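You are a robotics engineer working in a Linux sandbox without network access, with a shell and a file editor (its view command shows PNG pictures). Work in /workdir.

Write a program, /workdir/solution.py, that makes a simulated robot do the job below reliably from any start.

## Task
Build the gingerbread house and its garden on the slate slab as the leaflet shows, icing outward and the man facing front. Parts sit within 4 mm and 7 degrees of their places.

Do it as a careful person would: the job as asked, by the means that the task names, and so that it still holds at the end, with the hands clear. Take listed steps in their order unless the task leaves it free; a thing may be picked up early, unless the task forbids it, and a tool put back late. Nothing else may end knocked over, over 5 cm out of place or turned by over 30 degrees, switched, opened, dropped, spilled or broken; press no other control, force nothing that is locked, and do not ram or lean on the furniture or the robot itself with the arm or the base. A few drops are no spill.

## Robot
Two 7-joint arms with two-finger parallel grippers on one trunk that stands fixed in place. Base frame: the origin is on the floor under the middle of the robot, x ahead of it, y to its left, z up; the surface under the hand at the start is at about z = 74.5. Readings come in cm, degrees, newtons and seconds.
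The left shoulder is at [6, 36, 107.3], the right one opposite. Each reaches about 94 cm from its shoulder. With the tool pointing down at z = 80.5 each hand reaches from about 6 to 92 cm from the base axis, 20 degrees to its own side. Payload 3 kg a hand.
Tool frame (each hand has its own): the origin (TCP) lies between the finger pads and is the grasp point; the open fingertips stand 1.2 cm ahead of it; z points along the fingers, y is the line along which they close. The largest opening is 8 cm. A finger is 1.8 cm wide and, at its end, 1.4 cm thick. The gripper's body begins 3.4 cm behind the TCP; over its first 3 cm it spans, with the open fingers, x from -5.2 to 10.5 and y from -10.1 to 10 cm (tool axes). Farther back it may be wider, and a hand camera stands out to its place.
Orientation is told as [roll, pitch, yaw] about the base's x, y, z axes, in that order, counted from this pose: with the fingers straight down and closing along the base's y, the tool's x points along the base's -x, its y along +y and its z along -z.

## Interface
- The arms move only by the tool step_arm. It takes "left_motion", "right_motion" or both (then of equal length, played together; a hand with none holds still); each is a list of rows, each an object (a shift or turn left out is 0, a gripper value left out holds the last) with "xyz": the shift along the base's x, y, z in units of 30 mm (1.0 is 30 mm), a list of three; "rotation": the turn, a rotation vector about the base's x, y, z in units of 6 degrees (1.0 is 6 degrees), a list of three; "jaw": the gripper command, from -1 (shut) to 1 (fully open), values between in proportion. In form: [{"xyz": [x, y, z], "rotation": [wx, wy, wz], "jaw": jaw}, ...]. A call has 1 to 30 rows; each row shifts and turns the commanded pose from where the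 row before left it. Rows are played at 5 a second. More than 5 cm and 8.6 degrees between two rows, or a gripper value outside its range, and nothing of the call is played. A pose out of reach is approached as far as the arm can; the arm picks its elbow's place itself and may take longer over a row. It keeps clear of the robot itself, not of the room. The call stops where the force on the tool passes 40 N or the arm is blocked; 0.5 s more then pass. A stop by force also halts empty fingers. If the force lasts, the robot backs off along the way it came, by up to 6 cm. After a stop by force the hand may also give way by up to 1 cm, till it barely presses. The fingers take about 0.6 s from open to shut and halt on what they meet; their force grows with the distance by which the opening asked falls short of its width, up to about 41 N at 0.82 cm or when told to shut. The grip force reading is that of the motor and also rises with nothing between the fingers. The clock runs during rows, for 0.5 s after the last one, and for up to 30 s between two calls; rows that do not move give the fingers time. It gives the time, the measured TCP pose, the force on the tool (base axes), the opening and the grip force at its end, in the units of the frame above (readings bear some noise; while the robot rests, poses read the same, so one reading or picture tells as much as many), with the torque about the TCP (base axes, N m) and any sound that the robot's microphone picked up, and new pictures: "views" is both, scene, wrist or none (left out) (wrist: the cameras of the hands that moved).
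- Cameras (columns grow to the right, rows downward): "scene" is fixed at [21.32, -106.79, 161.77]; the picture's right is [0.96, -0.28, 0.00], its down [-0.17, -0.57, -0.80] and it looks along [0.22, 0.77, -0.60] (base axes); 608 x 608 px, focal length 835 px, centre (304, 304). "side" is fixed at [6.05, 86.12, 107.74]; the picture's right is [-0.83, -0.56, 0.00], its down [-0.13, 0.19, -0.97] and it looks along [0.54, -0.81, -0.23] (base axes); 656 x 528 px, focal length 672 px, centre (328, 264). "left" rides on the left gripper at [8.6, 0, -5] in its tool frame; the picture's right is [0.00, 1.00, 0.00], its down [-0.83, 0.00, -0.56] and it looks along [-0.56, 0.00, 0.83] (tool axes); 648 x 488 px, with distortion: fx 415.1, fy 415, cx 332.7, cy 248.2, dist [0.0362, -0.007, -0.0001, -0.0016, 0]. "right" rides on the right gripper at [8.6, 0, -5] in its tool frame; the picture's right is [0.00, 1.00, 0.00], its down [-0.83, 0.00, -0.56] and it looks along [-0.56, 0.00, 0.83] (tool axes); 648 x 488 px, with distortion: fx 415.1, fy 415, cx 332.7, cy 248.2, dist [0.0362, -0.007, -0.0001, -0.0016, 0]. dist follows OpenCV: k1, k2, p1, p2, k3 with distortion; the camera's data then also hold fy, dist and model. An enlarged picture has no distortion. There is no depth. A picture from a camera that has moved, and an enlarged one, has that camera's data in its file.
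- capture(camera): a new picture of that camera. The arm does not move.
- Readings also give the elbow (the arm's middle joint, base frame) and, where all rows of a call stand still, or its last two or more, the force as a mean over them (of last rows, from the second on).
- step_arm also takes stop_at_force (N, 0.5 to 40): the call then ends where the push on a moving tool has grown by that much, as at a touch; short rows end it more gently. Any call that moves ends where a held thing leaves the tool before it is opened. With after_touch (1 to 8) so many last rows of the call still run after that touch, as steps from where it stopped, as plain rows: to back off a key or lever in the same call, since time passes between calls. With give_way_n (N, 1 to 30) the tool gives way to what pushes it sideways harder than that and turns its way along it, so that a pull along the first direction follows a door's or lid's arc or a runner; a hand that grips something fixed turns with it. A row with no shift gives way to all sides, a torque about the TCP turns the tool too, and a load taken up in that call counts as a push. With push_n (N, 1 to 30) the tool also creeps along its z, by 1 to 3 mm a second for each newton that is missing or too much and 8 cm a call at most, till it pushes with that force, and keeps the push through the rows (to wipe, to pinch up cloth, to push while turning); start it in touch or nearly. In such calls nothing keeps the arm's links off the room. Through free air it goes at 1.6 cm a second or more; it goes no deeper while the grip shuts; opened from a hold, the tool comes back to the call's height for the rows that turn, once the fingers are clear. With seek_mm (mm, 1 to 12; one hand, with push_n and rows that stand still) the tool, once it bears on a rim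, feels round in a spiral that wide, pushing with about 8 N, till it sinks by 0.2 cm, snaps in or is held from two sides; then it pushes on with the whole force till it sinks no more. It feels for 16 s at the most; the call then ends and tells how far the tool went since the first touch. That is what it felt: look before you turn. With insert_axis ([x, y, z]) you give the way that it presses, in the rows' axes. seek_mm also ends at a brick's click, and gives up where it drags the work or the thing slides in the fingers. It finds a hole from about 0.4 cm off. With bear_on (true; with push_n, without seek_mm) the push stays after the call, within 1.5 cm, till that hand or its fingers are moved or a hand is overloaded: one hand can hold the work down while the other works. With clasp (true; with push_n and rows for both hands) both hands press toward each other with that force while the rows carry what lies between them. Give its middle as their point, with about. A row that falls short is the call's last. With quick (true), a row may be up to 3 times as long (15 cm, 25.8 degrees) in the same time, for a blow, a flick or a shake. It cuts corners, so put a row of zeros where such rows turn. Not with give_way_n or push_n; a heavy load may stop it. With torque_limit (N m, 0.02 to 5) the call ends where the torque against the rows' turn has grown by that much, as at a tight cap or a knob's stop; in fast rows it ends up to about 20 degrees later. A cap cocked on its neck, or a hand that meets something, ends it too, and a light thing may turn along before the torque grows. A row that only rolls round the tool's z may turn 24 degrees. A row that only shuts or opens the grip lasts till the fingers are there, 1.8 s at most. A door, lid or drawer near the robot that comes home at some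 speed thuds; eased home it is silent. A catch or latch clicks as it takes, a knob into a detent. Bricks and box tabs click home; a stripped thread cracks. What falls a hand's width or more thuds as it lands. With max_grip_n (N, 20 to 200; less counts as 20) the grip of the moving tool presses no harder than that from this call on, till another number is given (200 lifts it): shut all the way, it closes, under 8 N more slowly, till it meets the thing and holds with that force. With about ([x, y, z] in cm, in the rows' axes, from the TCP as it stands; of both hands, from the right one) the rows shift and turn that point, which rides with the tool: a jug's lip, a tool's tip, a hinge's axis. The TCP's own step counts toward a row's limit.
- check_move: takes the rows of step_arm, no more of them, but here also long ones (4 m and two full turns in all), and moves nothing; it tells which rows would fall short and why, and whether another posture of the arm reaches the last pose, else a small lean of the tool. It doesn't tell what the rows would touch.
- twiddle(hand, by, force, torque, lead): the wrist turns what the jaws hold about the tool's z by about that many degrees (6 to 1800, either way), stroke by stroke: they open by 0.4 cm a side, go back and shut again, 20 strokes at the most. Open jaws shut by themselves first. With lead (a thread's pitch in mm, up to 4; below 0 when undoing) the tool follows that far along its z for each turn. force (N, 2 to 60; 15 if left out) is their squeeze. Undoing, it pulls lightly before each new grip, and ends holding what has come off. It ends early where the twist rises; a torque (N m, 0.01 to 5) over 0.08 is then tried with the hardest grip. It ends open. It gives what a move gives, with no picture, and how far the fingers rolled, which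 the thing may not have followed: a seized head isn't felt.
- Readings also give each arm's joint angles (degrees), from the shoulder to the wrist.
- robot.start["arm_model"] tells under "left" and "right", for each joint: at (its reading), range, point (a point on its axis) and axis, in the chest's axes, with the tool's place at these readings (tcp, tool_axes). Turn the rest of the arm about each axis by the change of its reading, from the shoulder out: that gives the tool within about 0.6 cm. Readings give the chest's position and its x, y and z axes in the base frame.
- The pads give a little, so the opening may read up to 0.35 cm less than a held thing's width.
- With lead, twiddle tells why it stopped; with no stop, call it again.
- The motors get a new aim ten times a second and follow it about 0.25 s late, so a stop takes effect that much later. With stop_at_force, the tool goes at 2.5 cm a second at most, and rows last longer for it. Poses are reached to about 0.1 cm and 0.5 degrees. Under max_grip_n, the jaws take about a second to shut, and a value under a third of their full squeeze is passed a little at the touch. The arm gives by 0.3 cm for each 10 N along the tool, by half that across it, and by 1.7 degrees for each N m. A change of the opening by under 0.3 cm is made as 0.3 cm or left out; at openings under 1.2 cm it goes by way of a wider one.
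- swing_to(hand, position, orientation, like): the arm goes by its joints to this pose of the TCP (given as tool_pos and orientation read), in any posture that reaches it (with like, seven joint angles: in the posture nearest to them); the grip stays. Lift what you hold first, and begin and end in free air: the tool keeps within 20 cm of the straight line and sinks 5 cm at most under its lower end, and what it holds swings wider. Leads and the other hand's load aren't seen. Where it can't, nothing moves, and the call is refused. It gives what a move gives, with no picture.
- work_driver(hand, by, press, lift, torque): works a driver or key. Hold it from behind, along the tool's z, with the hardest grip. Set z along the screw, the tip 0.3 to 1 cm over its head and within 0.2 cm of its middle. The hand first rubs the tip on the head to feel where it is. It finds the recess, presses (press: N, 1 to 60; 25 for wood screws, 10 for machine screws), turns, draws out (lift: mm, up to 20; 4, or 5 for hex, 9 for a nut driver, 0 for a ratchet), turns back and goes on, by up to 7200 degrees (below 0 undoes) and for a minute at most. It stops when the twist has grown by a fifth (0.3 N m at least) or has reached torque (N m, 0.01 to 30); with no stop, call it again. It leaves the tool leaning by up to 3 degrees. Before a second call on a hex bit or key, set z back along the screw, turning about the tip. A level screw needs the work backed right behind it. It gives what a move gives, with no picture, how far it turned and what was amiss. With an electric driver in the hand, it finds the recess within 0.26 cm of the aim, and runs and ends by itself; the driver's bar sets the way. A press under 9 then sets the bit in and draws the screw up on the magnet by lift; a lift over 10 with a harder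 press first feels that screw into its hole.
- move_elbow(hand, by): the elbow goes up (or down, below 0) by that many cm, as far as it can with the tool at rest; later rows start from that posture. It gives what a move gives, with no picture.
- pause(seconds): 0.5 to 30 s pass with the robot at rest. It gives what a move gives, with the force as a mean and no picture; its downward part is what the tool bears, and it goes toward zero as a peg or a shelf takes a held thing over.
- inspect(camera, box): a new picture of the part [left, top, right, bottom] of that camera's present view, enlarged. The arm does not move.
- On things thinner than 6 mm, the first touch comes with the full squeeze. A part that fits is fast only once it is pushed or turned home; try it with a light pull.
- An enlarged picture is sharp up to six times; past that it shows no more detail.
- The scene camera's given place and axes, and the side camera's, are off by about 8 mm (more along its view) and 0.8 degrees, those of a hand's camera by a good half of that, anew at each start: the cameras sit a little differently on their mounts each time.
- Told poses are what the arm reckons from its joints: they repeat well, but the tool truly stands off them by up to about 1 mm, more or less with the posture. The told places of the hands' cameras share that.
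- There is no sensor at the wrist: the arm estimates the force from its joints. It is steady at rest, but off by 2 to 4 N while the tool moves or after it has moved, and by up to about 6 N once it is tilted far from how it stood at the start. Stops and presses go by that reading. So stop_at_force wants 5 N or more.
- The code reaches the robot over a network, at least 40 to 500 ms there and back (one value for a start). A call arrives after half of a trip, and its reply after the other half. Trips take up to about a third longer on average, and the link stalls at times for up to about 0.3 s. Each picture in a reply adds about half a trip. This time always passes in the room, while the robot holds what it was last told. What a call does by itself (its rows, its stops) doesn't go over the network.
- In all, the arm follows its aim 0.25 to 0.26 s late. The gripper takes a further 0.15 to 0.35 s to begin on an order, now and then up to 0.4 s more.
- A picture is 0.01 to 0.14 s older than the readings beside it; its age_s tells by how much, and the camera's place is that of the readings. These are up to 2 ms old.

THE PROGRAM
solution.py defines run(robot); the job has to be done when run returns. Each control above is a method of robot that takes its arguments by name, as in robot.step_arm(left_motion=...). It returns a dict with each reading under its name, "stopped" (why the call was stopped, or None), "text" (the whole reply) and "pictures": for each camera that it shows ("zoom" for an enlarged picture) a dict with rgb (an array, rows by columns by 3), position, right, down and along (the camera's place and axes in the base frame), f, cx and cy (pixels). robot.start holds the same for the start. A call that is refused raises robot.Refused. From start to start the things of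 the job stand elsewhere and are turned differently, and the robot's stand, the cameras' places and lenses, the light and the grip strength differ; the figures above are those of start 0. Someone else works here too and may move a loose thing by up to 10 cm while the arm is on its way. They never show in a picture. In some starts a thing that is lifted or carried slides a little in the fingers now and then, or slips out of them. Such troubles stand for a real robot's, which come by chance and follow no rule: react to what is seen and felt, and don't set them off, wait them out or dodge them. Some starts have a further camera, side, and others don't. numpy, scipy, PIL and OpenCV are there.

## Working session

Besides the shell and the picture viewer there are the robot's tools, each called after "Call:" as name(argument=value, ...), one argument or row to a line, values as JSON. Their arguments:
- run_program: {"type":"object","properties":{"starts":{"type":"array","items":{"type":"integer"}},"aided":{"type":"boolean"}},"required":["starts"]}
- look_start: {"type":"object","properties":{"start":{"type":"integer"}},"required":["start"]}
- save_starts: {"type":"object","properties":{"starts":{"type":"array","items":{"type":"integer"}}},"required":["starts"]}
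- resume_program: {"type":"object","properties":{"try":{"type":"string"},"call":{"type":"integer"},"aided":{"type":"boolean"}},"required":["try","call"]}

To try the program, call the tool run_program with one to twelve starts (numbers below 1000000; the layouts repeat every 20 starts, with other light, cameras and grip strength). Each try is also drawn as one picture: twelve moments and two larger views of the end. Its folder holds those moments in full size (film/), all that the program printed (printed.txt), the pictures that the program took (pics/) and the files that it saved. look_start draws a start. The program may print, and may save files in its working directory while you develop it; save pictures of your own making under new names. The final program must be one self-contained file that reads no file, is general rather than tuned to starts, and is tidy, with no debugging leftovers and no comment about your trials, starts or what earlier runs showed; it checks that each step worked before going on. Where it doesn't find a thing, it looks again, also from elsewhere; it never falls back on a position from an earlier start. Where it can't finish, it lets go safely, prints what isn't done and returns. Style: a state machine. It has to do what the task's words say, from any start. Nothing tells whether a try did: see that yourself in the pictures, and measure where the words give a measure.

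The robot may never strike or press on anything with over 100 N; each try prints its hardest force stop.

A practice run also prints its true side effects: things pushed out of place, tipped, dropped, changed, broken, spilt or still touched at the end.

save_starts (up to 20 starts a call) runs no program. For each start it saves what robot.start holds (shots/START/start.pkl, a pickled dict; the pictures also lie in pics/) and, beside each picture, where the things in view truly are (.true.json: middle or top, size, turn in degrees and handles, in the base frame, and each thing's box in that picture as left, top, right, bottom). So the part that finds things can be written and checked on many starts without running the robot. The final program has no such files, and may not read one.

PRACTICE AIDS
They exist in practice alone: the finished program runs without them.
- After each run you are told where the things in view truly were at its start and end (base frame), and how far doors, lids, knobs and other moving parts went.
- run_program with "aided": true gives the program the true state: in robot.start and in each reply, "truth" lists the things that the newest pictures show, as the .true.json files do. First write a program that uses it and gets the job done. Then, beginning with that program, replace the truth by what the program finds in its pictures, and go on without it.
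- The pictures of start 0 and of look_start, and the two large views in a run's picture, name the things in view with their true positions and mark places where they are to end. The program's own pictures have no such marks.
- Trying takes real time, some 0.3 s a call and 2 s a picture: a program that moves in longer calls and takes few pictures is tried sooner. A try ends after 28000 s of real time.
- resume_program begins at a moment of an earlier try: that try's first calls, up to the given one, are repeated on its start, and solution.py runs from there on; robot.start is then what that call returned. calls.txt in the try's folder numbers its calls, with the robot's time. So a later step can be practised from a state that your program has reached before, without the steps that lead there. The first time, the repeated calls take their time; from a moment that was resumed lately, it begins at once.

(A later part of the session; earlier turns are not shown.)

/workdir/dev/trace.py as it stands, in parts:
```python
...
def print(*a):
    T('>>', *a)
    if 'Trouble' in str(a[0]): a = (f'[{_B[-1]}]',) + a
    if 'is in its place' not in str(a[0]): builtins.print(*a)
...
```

```bash
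cd /workdir; cat src/f_plan.py
```

```text
# ---------------------------------------------------------------- planning

PICK_TILT, PLACE_TILT = 60.0, 50.0
STAND_OFF = 13.0
LINK_ROOM = 2.5
BOARD_CLEARANCE = TABLE_HEIGHT + 1.8
# Ways out from among the things: the shift and the turn for each cm of height.
STRAIGHT_UP = np.r_[UP, 0, 0, 0]
SLANTWISE = STRAIGHT_UP + np.random.default_rng(0).normal(size=(40, 6)) * (0.3, 0.3, 0, 1.5, 1.5, 0)

# Grips across a plate's edges: the middle (x, z), the closing line's angle from x, and the width.
EDGE_GRIPS = {"wall": [(x, 3.0, 90, 6.0) for x in (-5.55, -2.5, 0, 2.5, 5.55)],
              "door gable": [(side * 3.8, 2.4, 0, 4.8) for side in (-1, 1)] + [(0, 7.8, 90, 6.8)]
              + [(side * 5.85, 3.52, 90, 7.05) for side in (-1, 1)],
              "plain gable": [(side * 5.85, 3.52, 90, 7.05) for side in (-1, 1)],
              "short tree": [(0, 3.0, 90, 6.0), (0, 0.5, 0, 5.6), (0, 2.7, 0, 4.6), (0, 4.6, 0, 3.6)],
              "tall tree": [(0, 0.5, 0, 5.6), (0, 2.7, 0, 4.6), (0, 4.6, 0, 3.6)],
              "man": [(0, 3.95, 0, 4.88), (0, 5.5, 0, 2.2), (0, 0.25, 0, 3.8)],
              "fence": [(0, 1.3, 0, 6.4), (0, 2.0, 0, 6.4)] + [(x, 1.7, 90, 3.4) for x in (-0.8, 0.8)]}
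# Ways to set the pads on a grip's middle, with a cost: deep, by their tips, by their corners, and a little aslant.
EDGE_HOLDS = [(turn("x", roll) @ shift(aside, 0, -back), cost + abs(roll) / 8) for roll in (0, -7, 7)
              for aside, back, cost in ((0, 0, 0), (0, 0.35, 0.15), (0, 0.65, 0.6), (0, 0.95, 1.2), (0, 1.05, 2.0),
                                        (0.5, 0.92, 1.7), (-0.5, 0.92, 1.7), (0.5, 1.04, 2.4), (-0.5, 1.04, 2.4))]
KNOB_HOLDS = [(shift(z=-back), cost) for back, cost in ((0.6, 0), (0.85, 0.3), (1.1, 0.9))]


def skins(things):
    return np.concatenate([apply(thing.pose, thing.shape.skin) for thing in things] + [np.zeros((0, 3))])


def opening_for(width, play):
    return round(min(width + play, FULL_OPENING), 1)


@dataclass(eq=False)
class Grip:
    """The tool's pose in a part's frame, the width between the pads, and how poor a hold it is."""
    kind: str
    pose: np.ndarray
    width: float
    cost: float = 0.0

    def resembles(self, other):
        return (np.abs(self.pose - other.pose) < (0.3, 0.3, 0.3, 0.9)).all()

    @cached_property
    def fits(self):
        """Whether the fingers get there, and meet the part first where they are meant to."""
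        skin = SHAPES[self.kind].skin
        way_in = np.array([self.pose @ shift(z=-back) for back in (0, 1.5, 3)])
        return (room(finger_solids(round(self.width + 0.4, 1)), self.pose, skin, 0.2) > 0
                and room(finger_solids(opening_for(self.width, GRASP_PLAY)), way_in, skin, 0.3).min() > 0.2)


def grip_centres(kind):
    """Poses whose y is a line to close along, with the width there, a cost, and the ways to set the pads on it."""
    body = SHAPES[kind].solids[0]
    if kind == "stick":
        for y in (0, -3, 3):
            yield shift(y=y) @ turn("z", 90), 1.0, abs(y) / 2, [(shift(z=-0.8), 0)]
        return
    pad = np.mgrid[-0.8:0.81:0.2, -0.8:0.81:0.2].reshape(2, -1).T
    for point in np.mgrid[-5.6:5.7:0.8, -6.6:11:0.6].reshape(2, -1).T:
        depth = -outline_distance(body.outline, np.r_[[point], pad + point])
        if (depth > 0).mean() > 0.35 and depth[0] < 2.1:
            cost = 2 * (depth <= 0).mean() + abs(point[0]) / 4 + 0.5 * max(0, 1.8 - depth[0]) + 2 * (kind == "roof")
            centre = body.pose @ shift(*point, (body.low + body.high) / 2) @ inverse(FACING)
            yield centre, THICKNESS, cost, [(shift(z=-0.25), 0)]
    for x, z, angle, width in EDGE_GRIPS.get(kind, []):
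        yield shift(x, 0, z) @ turn("y", angle) @ turn("z", 90), width, 1.8 + abs(x) / 4, EDGE_HOLDS
    if kind == "roof":
        for y in (0, -3.5, 3.5):
            yield shift(0, y, THICKNESS / 2) @ turn("z", 90), 7.2, 1.8 + abs(y) / 4, EDGE_HOLDS
        for angle in (0, 90):
            yield shift(z=THICKNESS + 0.8) @ turn("z", angle), 1.7, 0, KNOB_HOLDS


@lru_cache(maxsize=None)
def grips(kind):
    """All grips that keep the hand's body off the part itself."""
    shape, found = SHAPES[kind], []
    points = np.r_[shape.solids[0].corners, few(shape.skin, 100)]
    rounds = np.array([turn("y", angle) @ turn("z", flip) @ FINGERS_DOWN
                       for angle in range(0, 360, 15) for flip in (0, 180)])
    for centre, width, cost, holds in grip_centres(kind):
        for hold, extra in holds:
            poses = centre @ rounds @ hold
            found += [Grip(kind, pose, width, cost + extra + 2.5 * (0.4 - spare))
                      for pose, spare in zip(poses, room(HAND_BODY, poses, points, 0.4)) if spare > 0.25]
    return found


def equivalents(kind, pose):
    """The poses in which a part looks the same."""
    if kind == "stick":
        return [pose @ turn("z", flip) @ turn("y", roll) for flip in (0, 180) for roll in range(0, 360, 15)]
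    return [pose, pose @ turn("z", 180)] if kind in ("roof", "short tree", "tall tree", "fence") else [pose]


def slant(tools, limit):
    """A cost for how far the tool is from pointing down; steep beyond the limit, and soon infinite."""
    tilts = np.degrees(np.arccos(np.clip(-tools[..., 2, 2], -1, 1)))
    return np.where(tilts < limit + 14, tilts ** 2 / 2500 + np.maximum(tilts - limit, 0) / 2.5, np.inf)


def floor_under(part):
    return min(lowest(part.shape.solids, part.pose), TABLE_HEIGHT + BOARD_THICKNESS + 0.3)


def crowding(tool, width, play, points, floor, slack=0.0):
    """A cost for how little room the hand has, shut at this pose and open on its way there; infinite for none."""
    def too_tight():
        return fingers + slack <= 0.07 or body + slack <= 0.3

    way_in = np.array([tool @ shift(z=-back) for back in (0.0, 1.5, APPROACH)])
    opened, shut = (finger_solids(opening_for(width, extra)) for extra in (play, 0))
    body, fingers = lowest(HAND_BODY, tool) - BOARD_CLEARANCE + 0.8, lowest(opened, tool) - floor
    if not too_tight():
        body = min(body, room(HAND_BODY, way_in, points, 1.2).min())
    if not too_tight():
        fingers = min(fingers, room(opened, way_in, points, 0.4).min(), room(shut, tool, points, 0.4))
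    return np.inf if too_tight() else 2.5 * (1.2 - body) + 3 * (0.4 - fingers)


def posture(arm, tool, around):
    """Joint angles that reach the pose with the arm clear of the points, or None."""
    joints = arm.chain.solve(tool)
    return joints if joints is not None and arm.chain.link_room(joints, around) > LINK_ROOM else None


def strain(arm, tool, rise, around):
    """A cost for how near the arm is to its limits at this pose and above it; infinite where it cannot get there."""
    cost = 0.0
    for pose in (tool, moved(tool, rise * UP), tool @ shift(z=-APPROACH)):
        joints = posture(arm, pose, around)
        failures = sum(np.less(gap(pose, dead_end), (3, 20)).all() for dead_end in arm.dead_ends)
        if joints is None or failures > 1:
            return np.inf
        cost = max(cost, max(AT_EASE - arm.chain.ease(joints), 0) / 8 + abs(joints[2]) / 100 + 2 * failures)
    return cost


def arm_gap(arm, joints, other, other_joints):
    (a, a_radii), (b, b_radii) = arm.chain.spheres(joints), other.chain.spheres(other_joints)
    return (np.linalg.norm(a[:, None] - b, axis=2) - a_radii[:, None] - b_radii).min()


@dataclass
class Plan:
    """A hand and its grip; where the part goes to, and how far above that it is let go."""
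    cost: float = np.inf
    arm: Arm = None
    grip: Grip = None
    goal: np.ndarray = None
    drop: float = 0.0

    def __bool__(self):
        return bool(self.cost < np.inf)

    def plus(self, cost):
        return replace(self, cost=self.cost + cost)


def cheapest(plans):
    return min(plans, key=lambda plan: plan.cost, default=Plan())


class Planner:
    """Chooses hands and grips for one part among the other things, and avoids grips that have failed."""

    def __init__(self, arms, part, target, rise, others, failures):
        self.arms, self.part, self.rise, self.others = arms, part, rise, others
        self.goals = equivalents(part.kind, target)
        self.around = skins(others)
        self.at_part, self.at_target = (self.around[np.linalg.norm(self.around - pose[:3, 3], axis=1) < 30]
                                        for pose in (part.pose, target))
        self.grips = grips(part.kind)
        self.poses = np.array([grip.pose for grip in self.grips])
        self.costs = np.array([grip.cost + 1.5 * sum(map(grip.resembles, failures)) for grip in self.grips])
        self.pick_slants = slant(part.pose @ self.poses, PICK_TILT)
        self.place_slants = np.min([slant(goal @ self.poses, PLACE_TILT) for goal in self.goals], axis=0)
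        self.floor = floor_under(part)
        self.fitting, self.setting = lru_cache(None)(self.fitting), lru_cache(None)(self.setting)

    def taking(self, index):
        """A plan for each hand that can take the part where it lies with the grip of this number."""
        grip = self.grips[index]
        tool = self.part.pose @ grip.pose
        cost = crowding(tool, grip.width, GRASP_PLAY, self.at_part, self.floor)
        if cost == np.inf or not grip.fits:
            return []
        cost += self.costs[index] + self.pick_slants[index]
        plans = [Plan(cost + np.linalg.norm(tool[:3, 3] - arm.chain.shoulder) / 60, arm, grip) for arm in self.arms]
        return list(filter(None, (plan.plus(strain(plan.arm, tool, 3, self.around)) for plan in plans)))

    def fitting(self, grip, slack=0.0):
        """Plans for how a hand with this grip has room at the part's place."""
        def plan(goal, drop):
            tool = moved(goal @ grip.pose, drop * UP)
            cost = crowding(tool, grip.width, RELEASE_PLAY, self.at_target, 0, slack) + 2.5 * drop
            return Plan(cost, None, grip, goal, drop)

        slants = slant(np.array(self.goals) @ grip.pose, PLACE_TILT + 40 * slack)
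        plans = [cheapest(plan(self.goals[i], drop) for drop in (0.05, 0.35)).plus(slants[i])
                 for i in np.argsort(slants)[:6] if slants[i] < np.inf]
        return list(filter(None, plans))

    def setting(self, arm, grip, slack=0.0):
        """The best way for this hand and grip to set the part in its place."""
        return cheapest(replace(plan, arm=arm).plus(strain(arm, plan.goal @ grip.pose, self.rise, self.around))
                        for plan in self.fitting(grip, slack))

    def transfer(self):
        """The best plan by which one hand takes the part and sets it in."""
        best, bounds = Plan(), self.costs + self.pick_slants + self.place_slants
        for index in np.argsort(bounds):
            if bounds[index] + 0.6 >= best.cost:
                break
            best = cheapest([best] + [self.setting(plan.arm, plan.grip).plus(plan.cost) for plan in self.taking(index)])
        return best

    @cached_property
    def takings(self):
        """All plans to take the part, the best first."""
        plans = [plan for index in np.flatnonzero(self.pick_slants < np.inf) for plan in self.taking(index)]
        return sorted(plans, key=lambda plan: plan.cost)

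    def fetch(self):
        """The best plan to take the part, only to put it down again."""
        return cheapest(self.takings)

    def relay(self):
        """The best plan to take the part such that the other hand can take it over and set it in."""
        tried, plans = [], []
        for plan in self.takings:
            if not any(plan.arm is earlier.arm and plan.grip.resembles(earlier.grip) for earlier in tried):
                tried.append(plan)
                plans += filter(None, [plan.plus(self.handover(plan.arm, plan.grip).cost)])
            if len(plans) == 8 or len(tried) == 40:
                break
        return cheapest(plans)

    def handover(self, giver, held, meeting=None):
        """The best plan for the other hand to take the part over; its goal is where the hands meet."""
        taker = next(arm for arm in self.arms if arm is not giver)
        skin = few(hand_skin(opening_for(held.width, RELEASE_PLAY)), 700)
        skin = np.concatenate([apply(held.pose @ shift(z=-back), skin) for back in (0, 5)])
        options, bounds = [], self.costs + self.place_slants
        apart = self.poses[:, :3, 2] @ held.pose[:3, 2] < 0.4
        for index in (i for i in np.argsort(bounds) if apart[i] and bounds[i] < np.inf):
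            grip = self.grips[index]
            way_in = np.array([grip.pose @ shift(z=-back) for back in (0, 4, 8)])
            if len(options) < 40 and self.fitting(grip, 0.0) and grip.fits:
                spare = room(HAND_BODY + finger_solids(opening_for(grip.width, GRASP_PLAY)), way_in, skin, 2.0).min()
                if spare > 0.6 and self.setting(taker, grip):
                    options.append(self.setting(taker, grip).plus(self.costs[index] + 2 - spare))
        for plan in sorted(options, key=lambda plan: plan.cost)[:12]:
            for pose in self.meetings(giver, held, plan.grip) if meeting is None else [meeting]:
                if self.can_meet(pose, (giver, held), (taker, plan.grip)):
                    return replace(plan, goal=pose)
        return Plan()

    def meetings(self, giver, held, grip):
        """Poses of the part in which both hands come slantwise from above, each from its own side."""
        a, b = held.pose[:3, 2], grip.pose[:3, 2]
        up, across = -unit(a + b), unit(b - a) * giver.chain.outward
        level = inverse(frame(np.cross(across, up), across, up, self.part.shape.middle))
        middle = self.goals[0][:3, 3]
        for height, ahead, aside, yaw in product((11, 17, 24), (0, 8), (0, -14, 14), (0, -35, 35, -70, 70)):
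            yield shift(middle[0] + ahead, aside, TABLE_HEIGHT + height) @ turn("z", yaw) @ level

    def can_meet(self, pose, *hands):
        """Whether both hands reach the part there, with room around them and between the arms."""
        postures = []
        for arm, grip in hands:
            tools = np.array([pose @ grip.pose @ shift(z=-back) for back in (0, STAND_OFF)])
            postures.append([posture(arm, tool, self.around) for tool in tools])
            if (any(joints is None for joints in postures[-1]) or lowest(HAND_BODY, tools[0]) < BOARD_CLEARANCE + 1.5
                    or room(HAND_BODY + finger_solids(FULL_OPENING), tools, self.around, 2).min() < 2):
                return False
        return (room(self.part.shape.solids, pose, self.around, 2) >= 2
                and all(arm_gap(hands[0][0], postures[0][i], hands[1][0], postures[1][1 - i]) > 3.5 for i in (0, 1)))


def grounded(part, around):
    """The part as it comes to lie on the table, a board or the slab; None where the ground is not flat."""
    pose, solids = part.pose, part.shape.solids
    if part.kind in PLATES:
        normal = pose[:3, 1] * np.sign(pose[2, 1])
        tilt = unit(np.cross(normal, UP)) * np.degrees(np.arccos(min(normal[2], 1)))
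        pose = shift(*part.middle) @ twist(np.r_[0, 0, 0, tilt]) @ shift(*-part.middle) @ pose
    for ground in TABLE_HEIGHT + np.array([0, BOARD_THICKNESS, SLAB_THICKNESS]):
        laid = moved(pose, (ground - lowest(solids, pose)) * UP)
        if ground < lowest(solids, part.pose) + 0.4 and room(solids, moved(laid, 0.3 * UP), around, 0.3) > 0.2:
            return part.at(laid)
    return None


def is_in_the_open(part, arms, around):
    """Whether a hand can take the part with room to spare."""
    options, floor = grips(part.kind), floor_under(part)
    tools = part.pose @ np.array([grip.pose for grip in options])
    for index in np.flatnonzero(slant(tools, 21) < np.inf):
        grip, tool = options[index], tools[index]
        if (crowding(tool, grip.width, GRASP_PLAY, around, floor) < 1.2 and grip.fits
                and any(strain(arm, tool, 3, around) < 2 for arm in arms)):
            return True
    return False


def presses(part, arms, around):
    """Plans to set the shut fingers on top of the part, the best first."""
    spots = part.shape.spots[part.shape.colour]
    points = apply(part.pose, spots[spots[:, 1] @ part.pose[2, :3] > 0.6, 0])
    points = points[np.argsort(np.linalg.norm(points - part.middle, axis=1))]
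    plans = []
    for point, yaw, tilt in product(points[::1 + len(points) // 7], range(0, 360, 20), (0, 25, -25, 45, -45, 58, -58)):
        tool = shift(*point) @ turn("yz", (tilt, yaw)) @ FINGERS_DOWN @ shift(z=-1.2)
        tool = moved(tool, (point[2] - lowest(finger_solids(0), tool)) * UP)
        cost = crowding(tool, 0, 0, around, TABLE_HEIGHT) + slant(tool, 90) + np.linalg.norm(point - part.middle) / 2
        if cost < np.inf:
            grip = Grip(part.kind, inverse(part.pose) @ tool, 0)
            plans += filter(None, [Plan(cost + strain(arm, tool, 0, around), arm, grip) for arm in arms])
    return sorted(plans, key=lambda plan: plan.cost)


def dragging(part, arms, slab, others):
    """A plan to draw a lying part, under the shut fingers, by the shortest way to where it can be taken."""
    around, solids = skins(others), part.shape.solids
    around = around[np.linalg.norm(around - part.middle, axis=1) < 35]
    plans = [] if part.kind in PLATES and abs(part.pose[2, 1]) < 0.2 else presses(part, arms, around)
    least_room = min(room(solids, moved(part.pose, 0.2 * UP), around, 0.2), 0.15) - 0.1
    foremost = min(apply(inverse(slab.pose), part.middle)[1], -8)
    moves = product((3, 5, 8, 12), range(0, 360, 30), (0, 30, -30, 60, -60, 90, -90)) if plans else []
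    for distance, way, yaw in sorted(moves, key=lambda move: move[0] + abs(move[2]) / 15):
        step = np.r_[distance * turn("z", way)[:3, 0], yaw * UP]
        poses = np.array([advanced(shift(*part.middle), share * step) @ shift(*-part.middle) @ part.pose
                          for share in np.linspace(0, 1, 2 + int(distance + abs(yaw) / 15))[1:]])
        if (apply(inverse(slab.pose), part.middle + step[:3])[1] < foremost
                or room(solids, shift(z=0.2) @ poses, around, 0.2).min() < least_room):
            continue
        end = grounded(part.at(poses[-1]), around)
        for plan in plans[:60] if end and is_in_the_open(end, arms, around) else []:
            tools = poses @ plan.grip.pose
            if (all(crowding(tool, 0, 0, around, TABLE_HEIGHT) < 2.5 for tool in tools[::-1])
                    and is_steady(plan.arm, part.pose @ plan.grip.pose, tools[-1], around)):
                return replace(plan, goal=poses[-1])
    return Plan()


def is_steady(arm, start, end, around):
    """Whether the arm gets from one pose to the other in a straight line without a change of its posture."""
    first = arm.chain.solve(start)
    last = arm.chain.follow(end, first)
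    return (arm.chain.ease(last) > JOINT_MARGIN and np.abs(last - first).max() < 110
            and arm.chain.clears_column(last) and arm.chain.link_room(last, around) > LINK_ROOM)


def way_out(part, others):
    """The direction in which the part comes free most easily."""
    ways = [UP] + [unit((x, y, 1)) for x, y in arc(0, 0, 1, count=6)]
    around = skins(others)
    spare = [room(part.shape.solids, np.array([moved(part.pose, way * far) for far in (1, 2, 3, 4)]), around, 0.3).sum()
             for way in ways]
    return ways[0 if spare[0] > max(spare) - 1.0 else np.argmax(spare)]


def stations(arm, other, centre, others, directions):
    """Those of the camera's distances, azimuths and elevations that are within reach and clear."""
    around = skins(others)
    for direction in directions:
        tool = looking(centre, *direction)
        joints = posture(arm, tool, around)
        if (joints is not None and tool[0, 3] > 18 and arm_gap(arm, joints, other, other.joints) > 5
                and room(HAND_BODY + finger_solids(FULL_OPENING), tool, around, 4) >= 4):
            yield tool, joints


def viewpoints(arm, other, thing, others, descent):
    """Tool poses from which the arm's camera sees the thing well, now and after a descent; the best first."""
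    spots = np.concatenate([few(spots, 60 if colour == thing.shape.colour else 12)
                            for colour, spots in thing.shape.spots.items() if colour != "bare"])
    points, normals = apply(thing.pose, spots[:, 0]), spots[:, 1] @ thing.pose[:3, :3].T
    standing, centre = blockers_for(thing, others), thing.middle - descent / 2 * UP

    def visibility(eye, lower):
        sight = unit(eye - points + lower)
        shown = np.clip((sight * normals).sum(1), 0, 0.7)
        for solid, pose in standing + [(solid, moved(pose, -lower)) for solid, pose in other.solids()]:
            shown[solid.hides(apply(inverse(pose), points - lower + 0.3 * sight), apply(inverse(pose), eye))] = 0
        return shown.mean()

    found, other_sight = [], unit((other.pose @ CAMERA_PLACE)[:3, 3] - thing.middle)
    for tool, joints in stations(arm, other, centre, others + [thing],
                                 product((28, 36), range(0, 360, 20), (25, 40, 55, 75))):
        eye = (tool @ CAMERA_PLACE)[:3, 3]
        effort = np.linalg.norm(eye - centre) / 200 + np.abs(joints - arm.joints).max() / 800
        sameness = 0.3 * (unit(eye - centre) @ other_sight) ** 2 if other.held else 0
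        found.append((min(visibility(eye, lower * UP) for lower in {0, descent}) * (1 - effort - sameness), tool))
    return [tool for _, tool in sorted(found, key=lambda option: -option[0])]


def routes(arm, other, goal, others, floor):
    """Clear ways to the goal, the lowest first: up to one pose, by the joints to another, and down."""
    around = skins(others)
    load = [(HAND_BODY + finger_solids(round(arm.opening, 1)), np.eye(4))]
    load += [(arm.held.shape.solids, arm.in_hand)] if arm.held else []

    def apart(joints):
        return arm_gap(arm, joints, other, other.joints)

    def spare(tool):
        return min(room(solids, tool @ pose, around, 2.5) for solids, pose in load)

    def clear(tool, joints):
        return (all(lowest(solids, tool @ pose) > floor + 2 for solids, pose in load) and spare(tool) >= 2.5
                and apart(joints) > least_gap and arm.chain.link_room(joints, around) > LINK_ROOM)

    def climb(foot, seed, way):
        least_room, least_ease = min(spare(foot), 0.8) - 0.1, min(arm.chain.ease(seed), 3)
        least_apart = min(apart(seed) - 0.5, 2.5)
        for height in (0, 3, 6, 10, 14, 19, 25) if way is STRAIGHT_UP else (1.5, 3, 4.5, 6, 8, 10, 12, 14, 17, 20):
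            tool = advanced(foot, height * way)
            joints = arm.chain.follow(tool, seed) if height else seed
            if height and (arm.chain.ease(joints) < least_ease or np.abs(joints - seed).max() > 45
                           or apart(joints) < least_apart or way is not STRAIGHT_UP and spare(tool) < least_room):
                return
            if clear(tool, joints):
                yield height, tool, joints
            seed = joints

    def ladder(foot, seed):
        rungs = []
        for way in [STRAIGHT_UP, *SLANTWISE]:
            top = max((tool[2, 3] for _, tool, _ in rungs), default=0)
            if top > TABLE_HEIGHT + 19:
                break
            rungs += [rung for rung in climb(foot, seed, way) if rung[1][2, 3] > top]
        return rungs

    final, least_gap = arm.chain.solve(goal), min(1.5, apart(arm.joints) - 0.5)
    if final is None or apart(final) < 3:
        return
    for (_, start, first), (_, end, last) in sorted(product(ladder(arm.aim, arm.joints), ladder(goal, final)),
                                                    key=lambda pair: pair[0][0] + pair[1][0]):
        count = int(gap(start, end)[0] / 2 + np.abs(last - first).max() / 10) + 1
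        if all(clear(arm.chain.forward(joints)[0], joints) for joints in np.linspace(first, last, count + 2)[1:-1]):
            yield start, end, last


def free_spots(arm, slab, others):
    """Tool poses that have the held part just above the table or a board; open places that both arms reach first."""
    around, part = skins(others), arm.held
    load = [(HAND_BODY + finger_solids(FULL_OPENING), np.eye(4)), (part.shape.solids, arm.in_hand)]
    spots = []
    for x, y in product(range(-9, 21, 2), range(-39, 40, 3)):
        point = slab.middle + (x, y, 0)
        distances = np.linalg.norm(around[:, :2] - point[:2], axis=1)
        ground = around[distances < 1, 2].max(initial=TABLE_HEIGHT)
        if ground < TABLE_HEIGHT + BOARD_THICKNESS + 0.2:
            edge, tall = (distances[around[:, 2] > ground + height].min(initial=15) for height in (0.3, 4))
            far_reach = np.linalg.norm(np.abs(point[:2]) + np.abs(arm.chain.shoulder[:2]) * (-1, 1))
            spots.append((min(edge, 6) + 0.4 * tall - max(far_reach - 66, 0) / 1.5, np.r_[point[:2], ground]))
    for (_, spot), yaw in product(sorted(spots, key=lambda spot: -spot[0]), (0, 45, -45, 90, -90)):
        tool = shift(*spot) @ turn("z", yaw) @ shift(*-part.middle) @ arm.pose
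        tool = moved(tool, UP * (spot[2] + 1.6 - min(lowest(solids, tool @ pose) for solids, pose in load)))
        if (all(room(solids, tool @ pose, around, 1.5) >= 1.5 for solids, pose in load)
                and strain(arm, tool, 2, around) < 2):
            yield moved(tool, 1.5 * UP)
```

```bash
cd /workdir; cat src/e_find.py
```

```text
# ---------------------------------------------------------------- finding things

DOUBTFUL, CONVINCING, CLEAR, CERTAIN = 0.25, 0.37, 0.53, 0.78
STICK_REST_HEIGHT = 1.3
# Shifts, either way, after which a part still looks much the same.
LOOK_ALIKE_SHIFTS = {**{kind: [(1.2, 0)] for kind in PLATES}, "fence": [(1.6, 0)], "roof": [(0, 1.5)],
                     "stick": [(0, length) for length in range(1, 6)]}
TWINS = {"door gable": "plain gable", "plain gable": "door gable"}


@dataclass
class Sighting:
    """A thing as fitted to pictures: how well they agree, from 0 to 1, and how much of it they show."""
    thing: Thing
    agreement: float
    seen: float

    @property
    def merit(self):
        return self.agreement * min(1.0, self.seen / 25)

    @property
    def weight(self):
        return (self.agreement - CONVINCING) * self.seen

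    def outweighs(self, rival):
        return self.weight > max(rival.weight, 0) + 5

    @property
    def confirmed(self):
        return self.merit > CONVINCING

    @property
    def refuted(self):
        return self.seen > 15 and self.agreement < DOUBTFUL


def solids_of(things):
    return [solid for thing in things for solid in thing.solids()]


def blockers_for(thing, others):
    """The solids of the other things that are near enough to hide the thing."""
    return solids_of(other for other in others
                     if other is not thing and np.linalg.norm(other.middle - thing.middle) < 22 + other.shape.radius)


def colour_agreement(thing, views, blockers):
    """How well the pictures have the thing's colours where it would show them and not around it."""
    shape, hits = thing.shape, defaultdict(list)
    for view in views:
        hidden = view.cover(view.hands + [(solid, pose) for solid, pose in blockers if solid.colour == shape.colour]
                            + thing.solids())
        halo = apply(thing.pose, shape.halo)
        halo = halo[view.contains(view.project(halo)) & ~view.lookup(hidden, halo)]
        hits["halo"] += list(1 - view.lookup(view.colours[shape.colour], halo))
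        for colour, spots in shape.spots.items():
            points, normals = apply(thing.pose, spots[:, 0]), spots[:, 1] @ thing.pose[:3, :3].T
            sight = unit(view.eye - points)
            chosen = few(np.flatnonzero((sight * normals).sum(1) > 0.2), 80)
            chosen = chosen[view.shows((points + 0.25 * sight)[chosen], blockers + thing.solids(), 0.0)]
            image = view.colours[colour]
            image = image if colour == "bare" else cv2.dilate(image, disc(0.1 * view.scale))
            hits[colour] += list(view.lookup(image, points[chosen]))
    weights = [min(len(found), 16) * (0.3 if colour == "red" else 1) for colour, found in hits.items()]
    rates = [np.log(0.15 + 0.85 * np.mean(found)) if found else 0 for found in hits.values()]
    return np.exp(np.average(rates, weights=weights)) if hits[shape.colour] else 0.0


def striped_share(stick, views, blockers):
    """How much of the stick's length has its red stripes, where the pictures show it large enough for them."""
    points, axis = apply(stick.pose, np.outer(np.arange(-6.5, 6.5, 0.05), (0, 1, 0))), stick.pose[:3, 1]
    striped, judged, pitch = [np.ones(40, bool)], [np.ones(40, bool)], np.ones((1, 31))
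    for view in views:
        sight = unit(view.eye - points)
        front = points + 0.5 * unit(sight - np.outer(sight @ axis, axis))
        pixels = view.project(front)
        detail = np.minimum(np.linalg.norm(np.gradient(pixels, axis=0), axis=1), 1)
        shown = (detail > 0.4) & view.shows(front + 0.3 * sight, blockers, 0.0)
        redness = -np.diff(np.log(view.sample(pixels[None], 0.6) + 6))[..., 0] - np.float32(view.cast[0])
        ground = cv2.morphologyEx(redness, cv2.MORPH_OPEN, np.ones((1, 15)))
        striped.append(cv2.dilate(np.uint8((redness - ground > 0.08 * detail) & (ground < 0.25)), pitch)[0])
        judged.append(cv2.erode(np.uint8([shown]), pitch)[0] > 0)
    return np.concatenate(striped)[np.concatenate(judged)].mean()


def refine(thing, views, things, spread):
    """Fits a thing to the pictures. The spread tells how far off it may be, along and about the base's axes."""
    blockers = blockers_for(thing, things)
    result = fit(thing.shape, thing.pose, views, spread, blockers, shift(*thing.middle))
    return sighting_of(thing.at(result.change @ thing.pose), result, views, blockers)


def sighting_of(thing, result, views, blockers):
    agreement = result.support * colour_agreement(thing, views, blockers)
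    if thing.kind == "stick":
        agreement *= 0.3 + 0.7 * striped_share(thing, views, blockers)
    return Sighting(thing, agreement, result.seen)


def refine_widely(part, views, things, spread):
    """Fits a part whose iced face may have been taken for its bare one, or that may lie off along its length."""
    def variant(change):
        return refine(part.at(part.pose @ change), views, [thing for thing in things if thing is not part], spread)

    sighting = variant(np.eye(4))
    if part.kind in PLATES and "bare" in part.shape.spots:
        reverse = variant(turn("z", 180))
        if reverse.merit > 1.2 * sighting.merit:
            return reverse
    slid = max((variant(shift(side * x, side * y)) for x, y in LOOK_ALIKE_SHIFTS[part.kind] for side in (-1, 1)),
               key=lambda rival: rival.weight)
    return slid if slid.merit > sighting.merit and slid.outweighs(sighting) else sighting


def refine_held(part, views, things, hand):
    """Fits a part that the fingers squeeze, and that may have slid or turned in them; the smaller slides first."""
    blockers, sightings = blockers_for(part, things), []
    usual, wide = {"stick": 0.0, "roof": 0.03}.get(part.kind, 0.05), (0.9, 0.2, 0.9, 4, 10, 4)
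    starts = [(usual, 0, 0, (0.4, 0.12, 0.4, 1, 4, 1)), (usual, 0, 0, wide), (2.4 * usual, 0, 0, wide)]
    starts += [(usual, slide, angle, wide) for slide in (0.3, 1.5) for angle in (0, 20, -20, 40, -40, 65, -65)]
    for squeeze, slide, angle, spread in starts:
        in_hand = shift(z=slide) @ turn("y", angle) @ inverse(hand) @ part.pose
        result = fit(part.shape, hand @ np.diag([1, 1 - squeeze, 1, 1]) @ in_hand, views, spread, blockers, hand)
        sightings.append(sighting_of(part.at(result.change @ hand @ in_hand), result, views, blockers))
        best = max(sightings, key=lambda sighting: sighting.merit * (1.1 if sighting is sightings[0] else 1))
        if best.merit > (CLEAR if len(sightings) < 3 else CONVINCING):
            break
    return best


def level_slab(pose):
    """The slab's pose as it lies on the table."""
    return shift(*pose[:2, 3], TABLE_HEIGHT + SLAB_THICKNESS) @ turn("z", heading(pose[:3, 0]))


def calibrate_cameras(arms, slab, views):
    """Finds the slab's exact place, and each camera's mount and colour cast, from (arm, view) pairs of the slab."""
    top = slab.shape.spots["grey"]
    top = apply(slab.pose, top[top[:, 1, 2] > 0.9, 0])
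    for arm in arms:
        tints = [view.lookup(view.tint, top[view.shows(top, [])]) for owner, view in views if owner is arm]
        if len(tints) < 3:
            raise Trouble(f"the {arm.side} camera has too few views of the slab")
        arm.cast = np.median(np.concatenate(tints), axis=0)
    records = [(arms.index(arm), view, view.pose @ inverse(arm.mount)) for arm, view in views]
    for arm, view in views:
        view.cast = arm.cast

    def misses(values, seen):
        pose, mounts = shift(*values[:2], slab.pose[2, 3]) @ turn("z", values[2]), values[3:].reshape(2, 6)
        return np.concatenate([mounts.ravel() / 0.6] + [
            difference(pose, told @ twist(mounts[index]) @ relative) / (0.06, 0.06, 0.06, 0.25, 0.25, 0.1)
            for index, told, relative in seen])

    values = np.r_[slab.pose[:2, 3], heading(slab.pose[:3, 0]), np.zeros(12)]
    for spread in ((0.7, 0.7, 0.6, 0.8, 0.8, 1.2), (0.4, 0.4, 0.4, 0.8, 0.8, 0.8)):
        sightings = [refine(slab, [view], [], spread) for _, view, _ in records]
        seen = [(index, told, inverse(view.pose) @ sighting.thing.pose)
                for (index, view, told), sighting in zip(records, sightings) if sighting.merit > DOUBTFUL]
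        solution = least_squares(misses, values, args=(seen,), loss="soft_l1")
        values = solution.x
        slab.pose = shift(*values[:2], slab.pose[2, 3]) @ turn("z", values[2])
        for index, view, told in records:
            arms[index].mount = twist(values[3:].reshape(2, 6)[index])
            view.pose = told @ arms[index].mount
    if len(seen) < len(records) - 2 or np.abs(solution.fun).max() > 10:
        raise Trouble("the pictures of the slab don't agree")


class Evidence:
    """What the colours of some pictures say for or against a kind of thing, where no known thing is."""

    def __init__(self, kind, views, known):
        self.kind, self.shape, self.views, self.maps = kind, SHAPES[kind], views, []
        main = self.shape.colour
        for view in views:
            covered = view.cover(solids_of(thing for thing in known if thing.kind not in SUPPORTS))
            alike = [thing for thing in known if thing.shape.colour == main or thing.kind.startswith("leaflet")]
            blind = view.cover(view.hands + solids_of(alike))
            blind[[0, -1]] = blind[:, [0, -1]] = True
            if main == "white":
                blind |= covered
            maps = {}
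            for colour in self.shape.spots:
                image = cv2.dilate(view.colours[colour], disc(view.scale * (0.1 if colour in (main, "bare") else 0.3)))
                image = image - (0.9 if colour == "bare" else 0.4)
                maps[colour] = np.where(blind | (covered & (image < 0)), 0, image)
            self.maps.append(maps)

    def admits(self, points, slack):
        """Which of the points may lie on the thing."""
        votes = np.array([view.lookup(cv2.dilate(maps[self.shape.colour], disc(slack * view.scale)), points)
                          for view, maps in zip(self.views, self.maps)])
        return (votes.max(0) > 0.3) & (votes.min(0) > -0.1)

    def scores(self, turns, middles):
        """How well the thing fits with these rotation matrices and places of its middle."""
        shape, total = self.shape, np.zeros(len(middles))
        turns = np.broadcast_to(turns, (len(middles), 3, 3)).transpose(0, 2, 1).astype(np.float32)
        for view, maps in zip(self.views, self.maps):
            inside = view.contains(view.project(middles), -shape.radius * view.scale)
            own, places = turns[inside], middles[inside, None]
            sight = own @ unit(view.eye - middles[inside])[..., None]
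            halo = (few(shape.halo, 24) - shape.middle) @ own + places
            total[inside] -= 1.5 * view.lookup(maps[shape.colour], halo).mean(1)
            for colour, spots in shape.spots.items():
                weight, spots = (3.0, few(spots, 50)) if colour == shape.colour else (2.5 / len(maps), few(spots, 16))
                facing = (spots[:, 1] @ sight)[..., 0] > 0.15
                hits = view.lookup(maps[colour], (spots[:, 0] - shape.middle) @ own + places)
                total[inside] += weight * (hits * facing).sum(1) / (facing.sum(1) + 1)
        return total

    def best(self, turns, middles, scores, count):
        """The best poses that differ from each other."""
        poses = []
        while len(poses) < count and len(scores) and scores.max() > 0.8:
            i = scores.argmax()
            poses.append(frame(*turns[i].T, middles[i]) @ shift(*-self.shape.middle))
            alike = (turns * turns[i]).sum((1, 2)) > 1 + 2 * np.cos(np.radians(25))
            scores = np.where(alike & (np.linalg.norm(middles - middles[i], axis=1) < 1.5), 0, scores)
        return poses


def laid_out(evidence):
    """Likely poses of a thing that stands or lies as it was laid out, each with its spread."""
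    kind, shape = evidence.kind, evidence.shape
    foot = SLAB_THICKNESS if kind == "slab" else BOARD_THICKNESS + STICK_REST_HEIGHT * (kind == "stick")
    pitch, step = (1.0, 6) if kind == "slab" else (0.6, 9)
    cells = np.mgrid[15:90:pitch, -75:75:pitch, 0:1].reshape(3, -1).T + (TABLE_HEIGHT + foot) * UP
    cells = cells[evidence.admits(cells + np.median(shape.spots[shape.colour][:, 0, 2]) * UP, 0.6)]
    middles = few(cells, 2500) + shape.middle[2] * UP
    turns = np.array([turn("z", angle)[:3, :3] for angle in range(0, 360, step)])
    scores = np.concatenate([evidence.scores(rotation, middles) for rotation in turns])
    poses = evidence.best(np.repeat(turns, len(middles), 0), np.tile(middles, (len(turns), 1)), scores, 8)
    lean = {"roof": 4.0, "slab": 1.0}.get(kind, 0.5)
    return [(pose, (0.5, 0.5, 0.3, lean, lean, 4)) for pose in poses]


def leaflet_in(view, known):
    """The leaflet that faces the robot in the picture, or None."""
    evidence = Evidence("leaflet", [view], known)
    grid = np.mgrid[55:115:1.5, -35:35:1.5, -30:31:5].reshape(3, -1).T
    turns = Rotation.from_rotvec(grid[:, 2:] * UP, degrees=True).as_matrix()
    middles = grid * (1, 1, 0) + (TABLE_HEIGHT + evidence.shape.middle[2]) * UP
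    sightings = (refine(Thing("leaflet", pose), [view], known, (1.2, 1.2, 0.4, 0.5, 0.5, 3))
                 for pose in evidence.best(turns, middles, evidence.scores(turns, middles), 12))
    return next((sighting.thing for sighting in sightings if sighting.merit > CERTAIN), None)


def tumbled(evidence):
    """Likely poses of a part that may lie in any way, found by trying many and improving the best."""
    shape, random = evidence.shape, np.random.default_rng(0)
    cells = np.mgrid[15:90:0.8, -75:75:0.8, TABLE_HEIGHT + 0.5:TABLE_HEIGHT + 15:0.8].reshape(3, -1).T
    cells = cells[evidence.admits(cells, 0.2)]
    if not len(cells):
        return []

    def rated(turns, middles):
        matrices = turns.as_matrix()
        lowest = (matrices[:, 2] @ (shape.solids[0].corners - shape.middle).T).min(1) + middles[:, 2]
        return evidence.scores(matrices, middles) - 2 * np.maximum(TABLE_HEIGHT - lowest, 0)

    count, climbers, trials = 12000, 150, 8
    half_turns = Rotation.from_rotvec(np.r_[180 * np.eye(3), np.zeros((15, 3))], degrees=True)
    flat = (Rotation.from_rotvec(random.uniform(0, 360, (count // 2, 1)) * UP, degrees=True)
            * Rotation.from_rotvec(random.choice([0, 90, 180, 270], (count // 2, 1)) * (1, 0, 0), degrees=True))
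    turns = Rotation.concatenate([flat, Rotation.from_quat(random.normal(size=(count // 2, 4)))])
    middles = random.choice(cells, count) - turns.apply(0.7 * (random.choice(shape.skin, count) - shape.middle))
    scores = rated(turns, middles)
    chosen = np.argsort(-scores)[:climbers]
    for size in np.geomspace(1.0, 0.15, 20):
        parents = np.repeat(chosen, trials)
        steps = size * random.normal(size=(len(parents), 6)) * (random.random((len(parents), 6)) < 0.6)
        flips = random.integers(len(half_turns), size=len(parents))
        steps[::trials], flips[::trials] = 0, len(half_turns) - 1
        turns = turns[parents] * Rotation.from_rotvec(20 * steps[:, 3:], degrees=True) * half_turns[flips]
        middles = middles[parents] + steps[:, :3]
        scores = rated(turns, middles)
        chosen = scores.reshape(-1, trials).argmax(1) + np.arange(0, len(scores), trials)
    poses = evidence.best(turns[chosen].as_matrix(), middles[chosen], scores[chosen], 10)
    return [(pose, (0.4, 0.4, 0.4, 5, 5, 5)) for pose in poses]


def depths(thing, other):
    """How far points of the thing's skin lie inside the other thing."""
    return -other.shape.distance(apply(inverse(other.pose) @ thing.pose, thing.shape.skin))


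def overlap(thing, other):
    return (depths(thing, other) > (0.25 if other.kind in SUPPORTS else 0)).mean() > 0.15


def identify(kinds, guesses, views, known, admissible=lambda thing: True):
    """Those of the wanted things that the pictures show, apart from the known ones; the clearest first."""
    found, kinds = [], list(kinds)
    while kinds and views:
        others, count = known + found, len(found)
        sightings = [refine(Thing(kind, pose), views, others, spread)
                     for kind in sorted(set(kinds)) for pose, spread in guesses(Evidence(kind, views, others))]
        for sighting in sorted(sightings, key=lambda sighting: -sighting.merit):
            thing = sighting.thing
            if (sighting.confirmed and thing.kind in kinds and admissible(thing)
                    and not any(overlap(thing, other) for other in known + found)):
                found.append(thing)
                kinds.remove(thing.kind)
        if len(found) == count:
            break
    return found


def board_under(kind, parts, views):
    """The board, found by the parts that stand in their places on it and by its edges; or None."""
    pairs = [(part.pose[:3, 3] * (1, 1, 0), np.array([x, y, 0]))
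             for part in parts for name, x, y in BOARDS[kind] if name == part.kind]
    options = []
    for (a, own_a), (b, own_b) in combinations(pairs, 2):
        pose = shift(*a) @ turn("z", heading(b - a) - heading(own_b - own_a)) @ shift(*-own_a)
        count = sum(np.linalg.norm(apply(pose, own) - point) < 0.5 for point, own in pairs)
        options += [(count + np.linalg.norm(b - a) / 100, pose)] if count > 1 else []
    if not options:
        return None
    found = Thing(kind, moved(max(options, key=lambda option: option[0])[1], (TABLE_HEIGHT + BOARD_THICKNESS) * UP))
    spread = (0.2, 0.2, 0.02, 0.02, 0.02, 0.7)
    result = fit(found.shape, found.pose, views, spread, blockers_for(found, parts), found.pose)
    return found.at(result.change @ found.pose)
```

```bash
cd /workdir; awk '$2>770 && $2<900' runs/034_start307/calls.txt | tr '\n' ';' | cut -c1-3000; echo; ls runs/034_start307/pics | wc -l; ls runs/034_start307/pics | grep png | sed -n 75,130p | tr '\n' ' '
```

```text
464 771.6 s swing_to;465 773.0 s swing_to;466 773.1 s capture;467 773.2 s inspect;468 775.3 s step_arm;469 778.3 s swing_to;470 781.9 s swing_to;471 782.0 s capture;472 782.9 s step_arm;473 785.3 s step_arm;474 785.4 s capture;475 787.4 s step_arm;476 789.1 s step_arm;477 790.8 s swing_to;478 792.5 s swing_to;479 793.8 s swing_to;480 795.3 s swing_to;481 796.4 s step_arm;482 797.6 s swing_to;483 798.8 s swing_to;484 800.1 s swing_to;485 801.6 s swing_to;486 803.4 s step_arm;487 805.6 s swing_to;488 807.7 s swing_to;489 809.2 s swing_to;490 810.7 s swing_to;491 810.7 s capture;492 810.8 s capture;493 810.9 s inspect;494 812.2 s step_arm;495 813.0 s step_arm;496 815.6 s step_arm;497 816.5 s step_arm;498 816.6 s capture;499 816.6 s capture;500 816.7 s inspect;501 818.5 s step_arm;502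 820.8 s step_arm;503 820.9 s capture;504 821.0 s capture;505 821.1 s inspect;506 824.9 s swing_to;507 826.9 s swing_to;508 827.0 s capture;509 827.0 s inspect;510 833.8 s step_arm;511 835.6 s swing_to;512 837.2 s swing_to;513 837.3 s capture;514 838.2 s step_arm;515 840.6 s step_arm;516 840.7 s capture;517 842.6 s step_arm;518 844.4 s step_arm;519 845.6 s step_arm;520 847.0 s swing_to;521 850.6 s pause;522 852.8 s swing_to;523 854.3 s swing_to;524 855.8 s swing_to;525 857.3 s swing_to;526 859.2 s step_arm;527 861.0 s swing_to;528 862.8 s swing_to;529 862.9 s capture;530 865.3 s swing_to;531 867.5 s swing_to;532 867.6 s capture;533 871.3 s swing_to;534 874.7 s swing_to;535 874.8 s capture;536 877.7 s swing_to;537 880.5 s swing_to;538 880.6 s capture;539 890.3 s swing_to;540 891.6 s swing_to;541 892.8 s swing_to;542 892.9 s capture;543 893.0 s inspect;544 895.5 s swing_to;545 896.8 s swing_to;546 898.0 s swing_to;547 898.0 s capture;548 898.1 s inspect;

688
1141_right.png 1142_zoom.png 1150_left.png 1151_zoom.png 1161_right.png 1164_right.png 1167_right.png 1170_right.png 1175_right.png 1176_zoom.png 117_left.png 1181_right.png 1182_zoom.png 1185_right.png 1186_zoom.png 1191_right.png 1194_right.png 1197_right.png 1201_right.png 1206_right.png 1207_zoom.png 1209_right.png 1210_zoom.png 1213_right.png 1214_zoom.png 121_left.png 1222_right.png 1225_right.png 1228_right.png 1231_right.png 1234_right.png 1235_zoom.png 1237_right.png 1238_zoom.png 1241_right.png 1242_zoom.png 1248_right.png 1251_right.png 1254_right.png 1256_right.png 125_left.png 1260_right.png 1261_zoom.png 1263_right.png 1264_zoom.png 1267_right.png 1268_zoom.png 129_left.png 132_left.png 133_zoom.png 145_right.png 149_right.png 162_left.png 166_left.png 169_left.png 173_left.png 
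```

```bash
cd /workdir; export PYTHONPATH=dev:/tmp:$PYTHONPATH; cat dev/show.py; ls runs/034_start307/pics | grep png | sort -n | awk -F_ '$1>505 && $1<590' | tr '\n' ' '; python3 - <<'E'
import json,glob,os
for f in sorted(glob.glob('runs/034_start307/pics/*.json'), key=lambda f:int(os.path.basename(f).split('_')[0])):
    n=int(os.path.basename(f).split('_')[0])
    if 520<n<570:
        d=json.load(open(f)); print(os.path.basename(f), [round(v,1) for v in d['position']], [round(v,2) for v in d['along']])
E
```

```text
from tools import *
# show.py RUN cols scale f12 v13 ...
R=Try(sys.argv[1]); ims=[];lab=[]
for a in sys.argv[4:]:
    x=R.show(int(a[1:])) if a[0]=='f' else [R.view(int(a[1:])).rgb.astype('u1')]
    ims+=x; lab+=[a]*len(x)
sheet(ims,'/tmp/s.png',int(sys.argv[2]),lab,float(sys.argv[3]))
511_right.png 514_right.png 517_right.png 520_right.png 522_right.png 523_zoom.png 535_left.png 538_left.png 552_left.png 553_right.png 554_zoom.png 559_left.png 560_right.png 561_zoom.png 564_left.png 565_right.png 566_zoom.png 571_right.png 572_zoom.png 576_right.png 579_right.png 522_right.json [22.9, -37.9, 111.1] [0.13, 0.23, -0.97]
523_zoom.json [22.9, -37.9, 111.1] [0.13, 0.23, -0.97]
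535_left.json [26.2, -29.6, 90.4] [0.01, -0.01, -1.0]
538_left.json [23.7, -29.2, 86.5] [0.01, -0.01, -1.0]
552_left.json [40.9, 7.1, 95.3] [0.0, -0.48, -0.87]
553_right.json [66.8, 8.2, 110.0] [-0.72, -0.26, -0.64]
554_zoom.json [66.8, 8.2, 110.0] [-0.72, -0.26, -0.64]
559_left.json [40.8, 7.0, 92.7] [0.01, -0.49, -0.87]
560_right.json [66.8, 8.1, 110.0] [-0.72, -0.26, -0.64]
561_zoom.json [66.8, 8.1, 110.0] [-0.72, -0.26, -0.64]
564_left.json [40.7, 6.6, 97.2] [0.01, -0.49, -0.87]
565_right.json [66.8, 8.1, 110.0] [-0.72, -0.26, -0.64]
566_zoom.json [66.8, 8.1, 110.0] [-0.72, -0.26, -0.64]
```

```bash
cd /workdir; export PYTHONPATH=dev:/tmp:$PYTHONPATH; python3 - <<'E'
import json,glob,os,cv2,numpy as np
fs=[f for f in sorted(glob.glob('runs/034_start307/pics/*.png'), key=lambda f:int(os.path.basename(f).split('_')[0])) if 570<int(os.path.basename(f).split('_')[0])<615]
ims=[]
for f in fs:
    d=json.load(open(f[:-4]+'.json')); print(os.path.basename(f), [round(v,1) for v in d['position']], [round(v,2) for v in d['along']])
    im=cv2.resize(cv2.imread(f),(486,366)); cv2.putText(im,os.path.basename(f),(5,20),0,0.7,(0,255,255),2); ims.append(im)
ims=ims[:9]
while len(ims)%3: ims.append(np.zeros_like(ims[0]))
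cv2.imwrite('/tmp/s.png',np.vstack([np.hstack(ims[i:i+3]) for i in range(0,len(ims),3)]))
E
```

```text
571_right.png [57.8, -52.0, 94.3] [-0.72, 0.26, -0.64]
572_zoom.png [57.8, -52.0, 94.3] [-0.72, 0.26, -0.64]
576_right.png [35.7, -43.6, 90.1] [0.06, -0.03, -1.0]
579_right.png [33.8, -42.3, 86.2] [0.06, -0.04, -1.0]
597_right.png [41.1, -18.1, 92.8] [-0.01, 0.7, -0.72]
598_left.png [66.9, 1.2, 110.0] [-0.72, -0.26, -0.64]
599_zoom.png [66.9, 1.2, 110.0] [-0.72, -0.26, -0.64]
604_right.png [40.9, -18.1, 90.2] [-0.0, 0.7, -0.72]
605_left.png [66.9, 1.2, 110.0] [-0.72, -0.26, -0.64]
606_zoom.png [66.9, 1.2, 110.0] [-0.72, -0.26, -0.64]
609_right.png [40.9, -19.0, 94.6] [-0.0, 0.7, -0.72]
610_left.png [66.9, 1.2, 110.0] [-0.72, -0.26, -0.64]
611_zoom.png [66.9, 1.2, 110.0] [-0.72, -0.26, -0.64]
614_right.png [43.0, -44.6, 103.8] [0.12, 0.23, -0.97]
```

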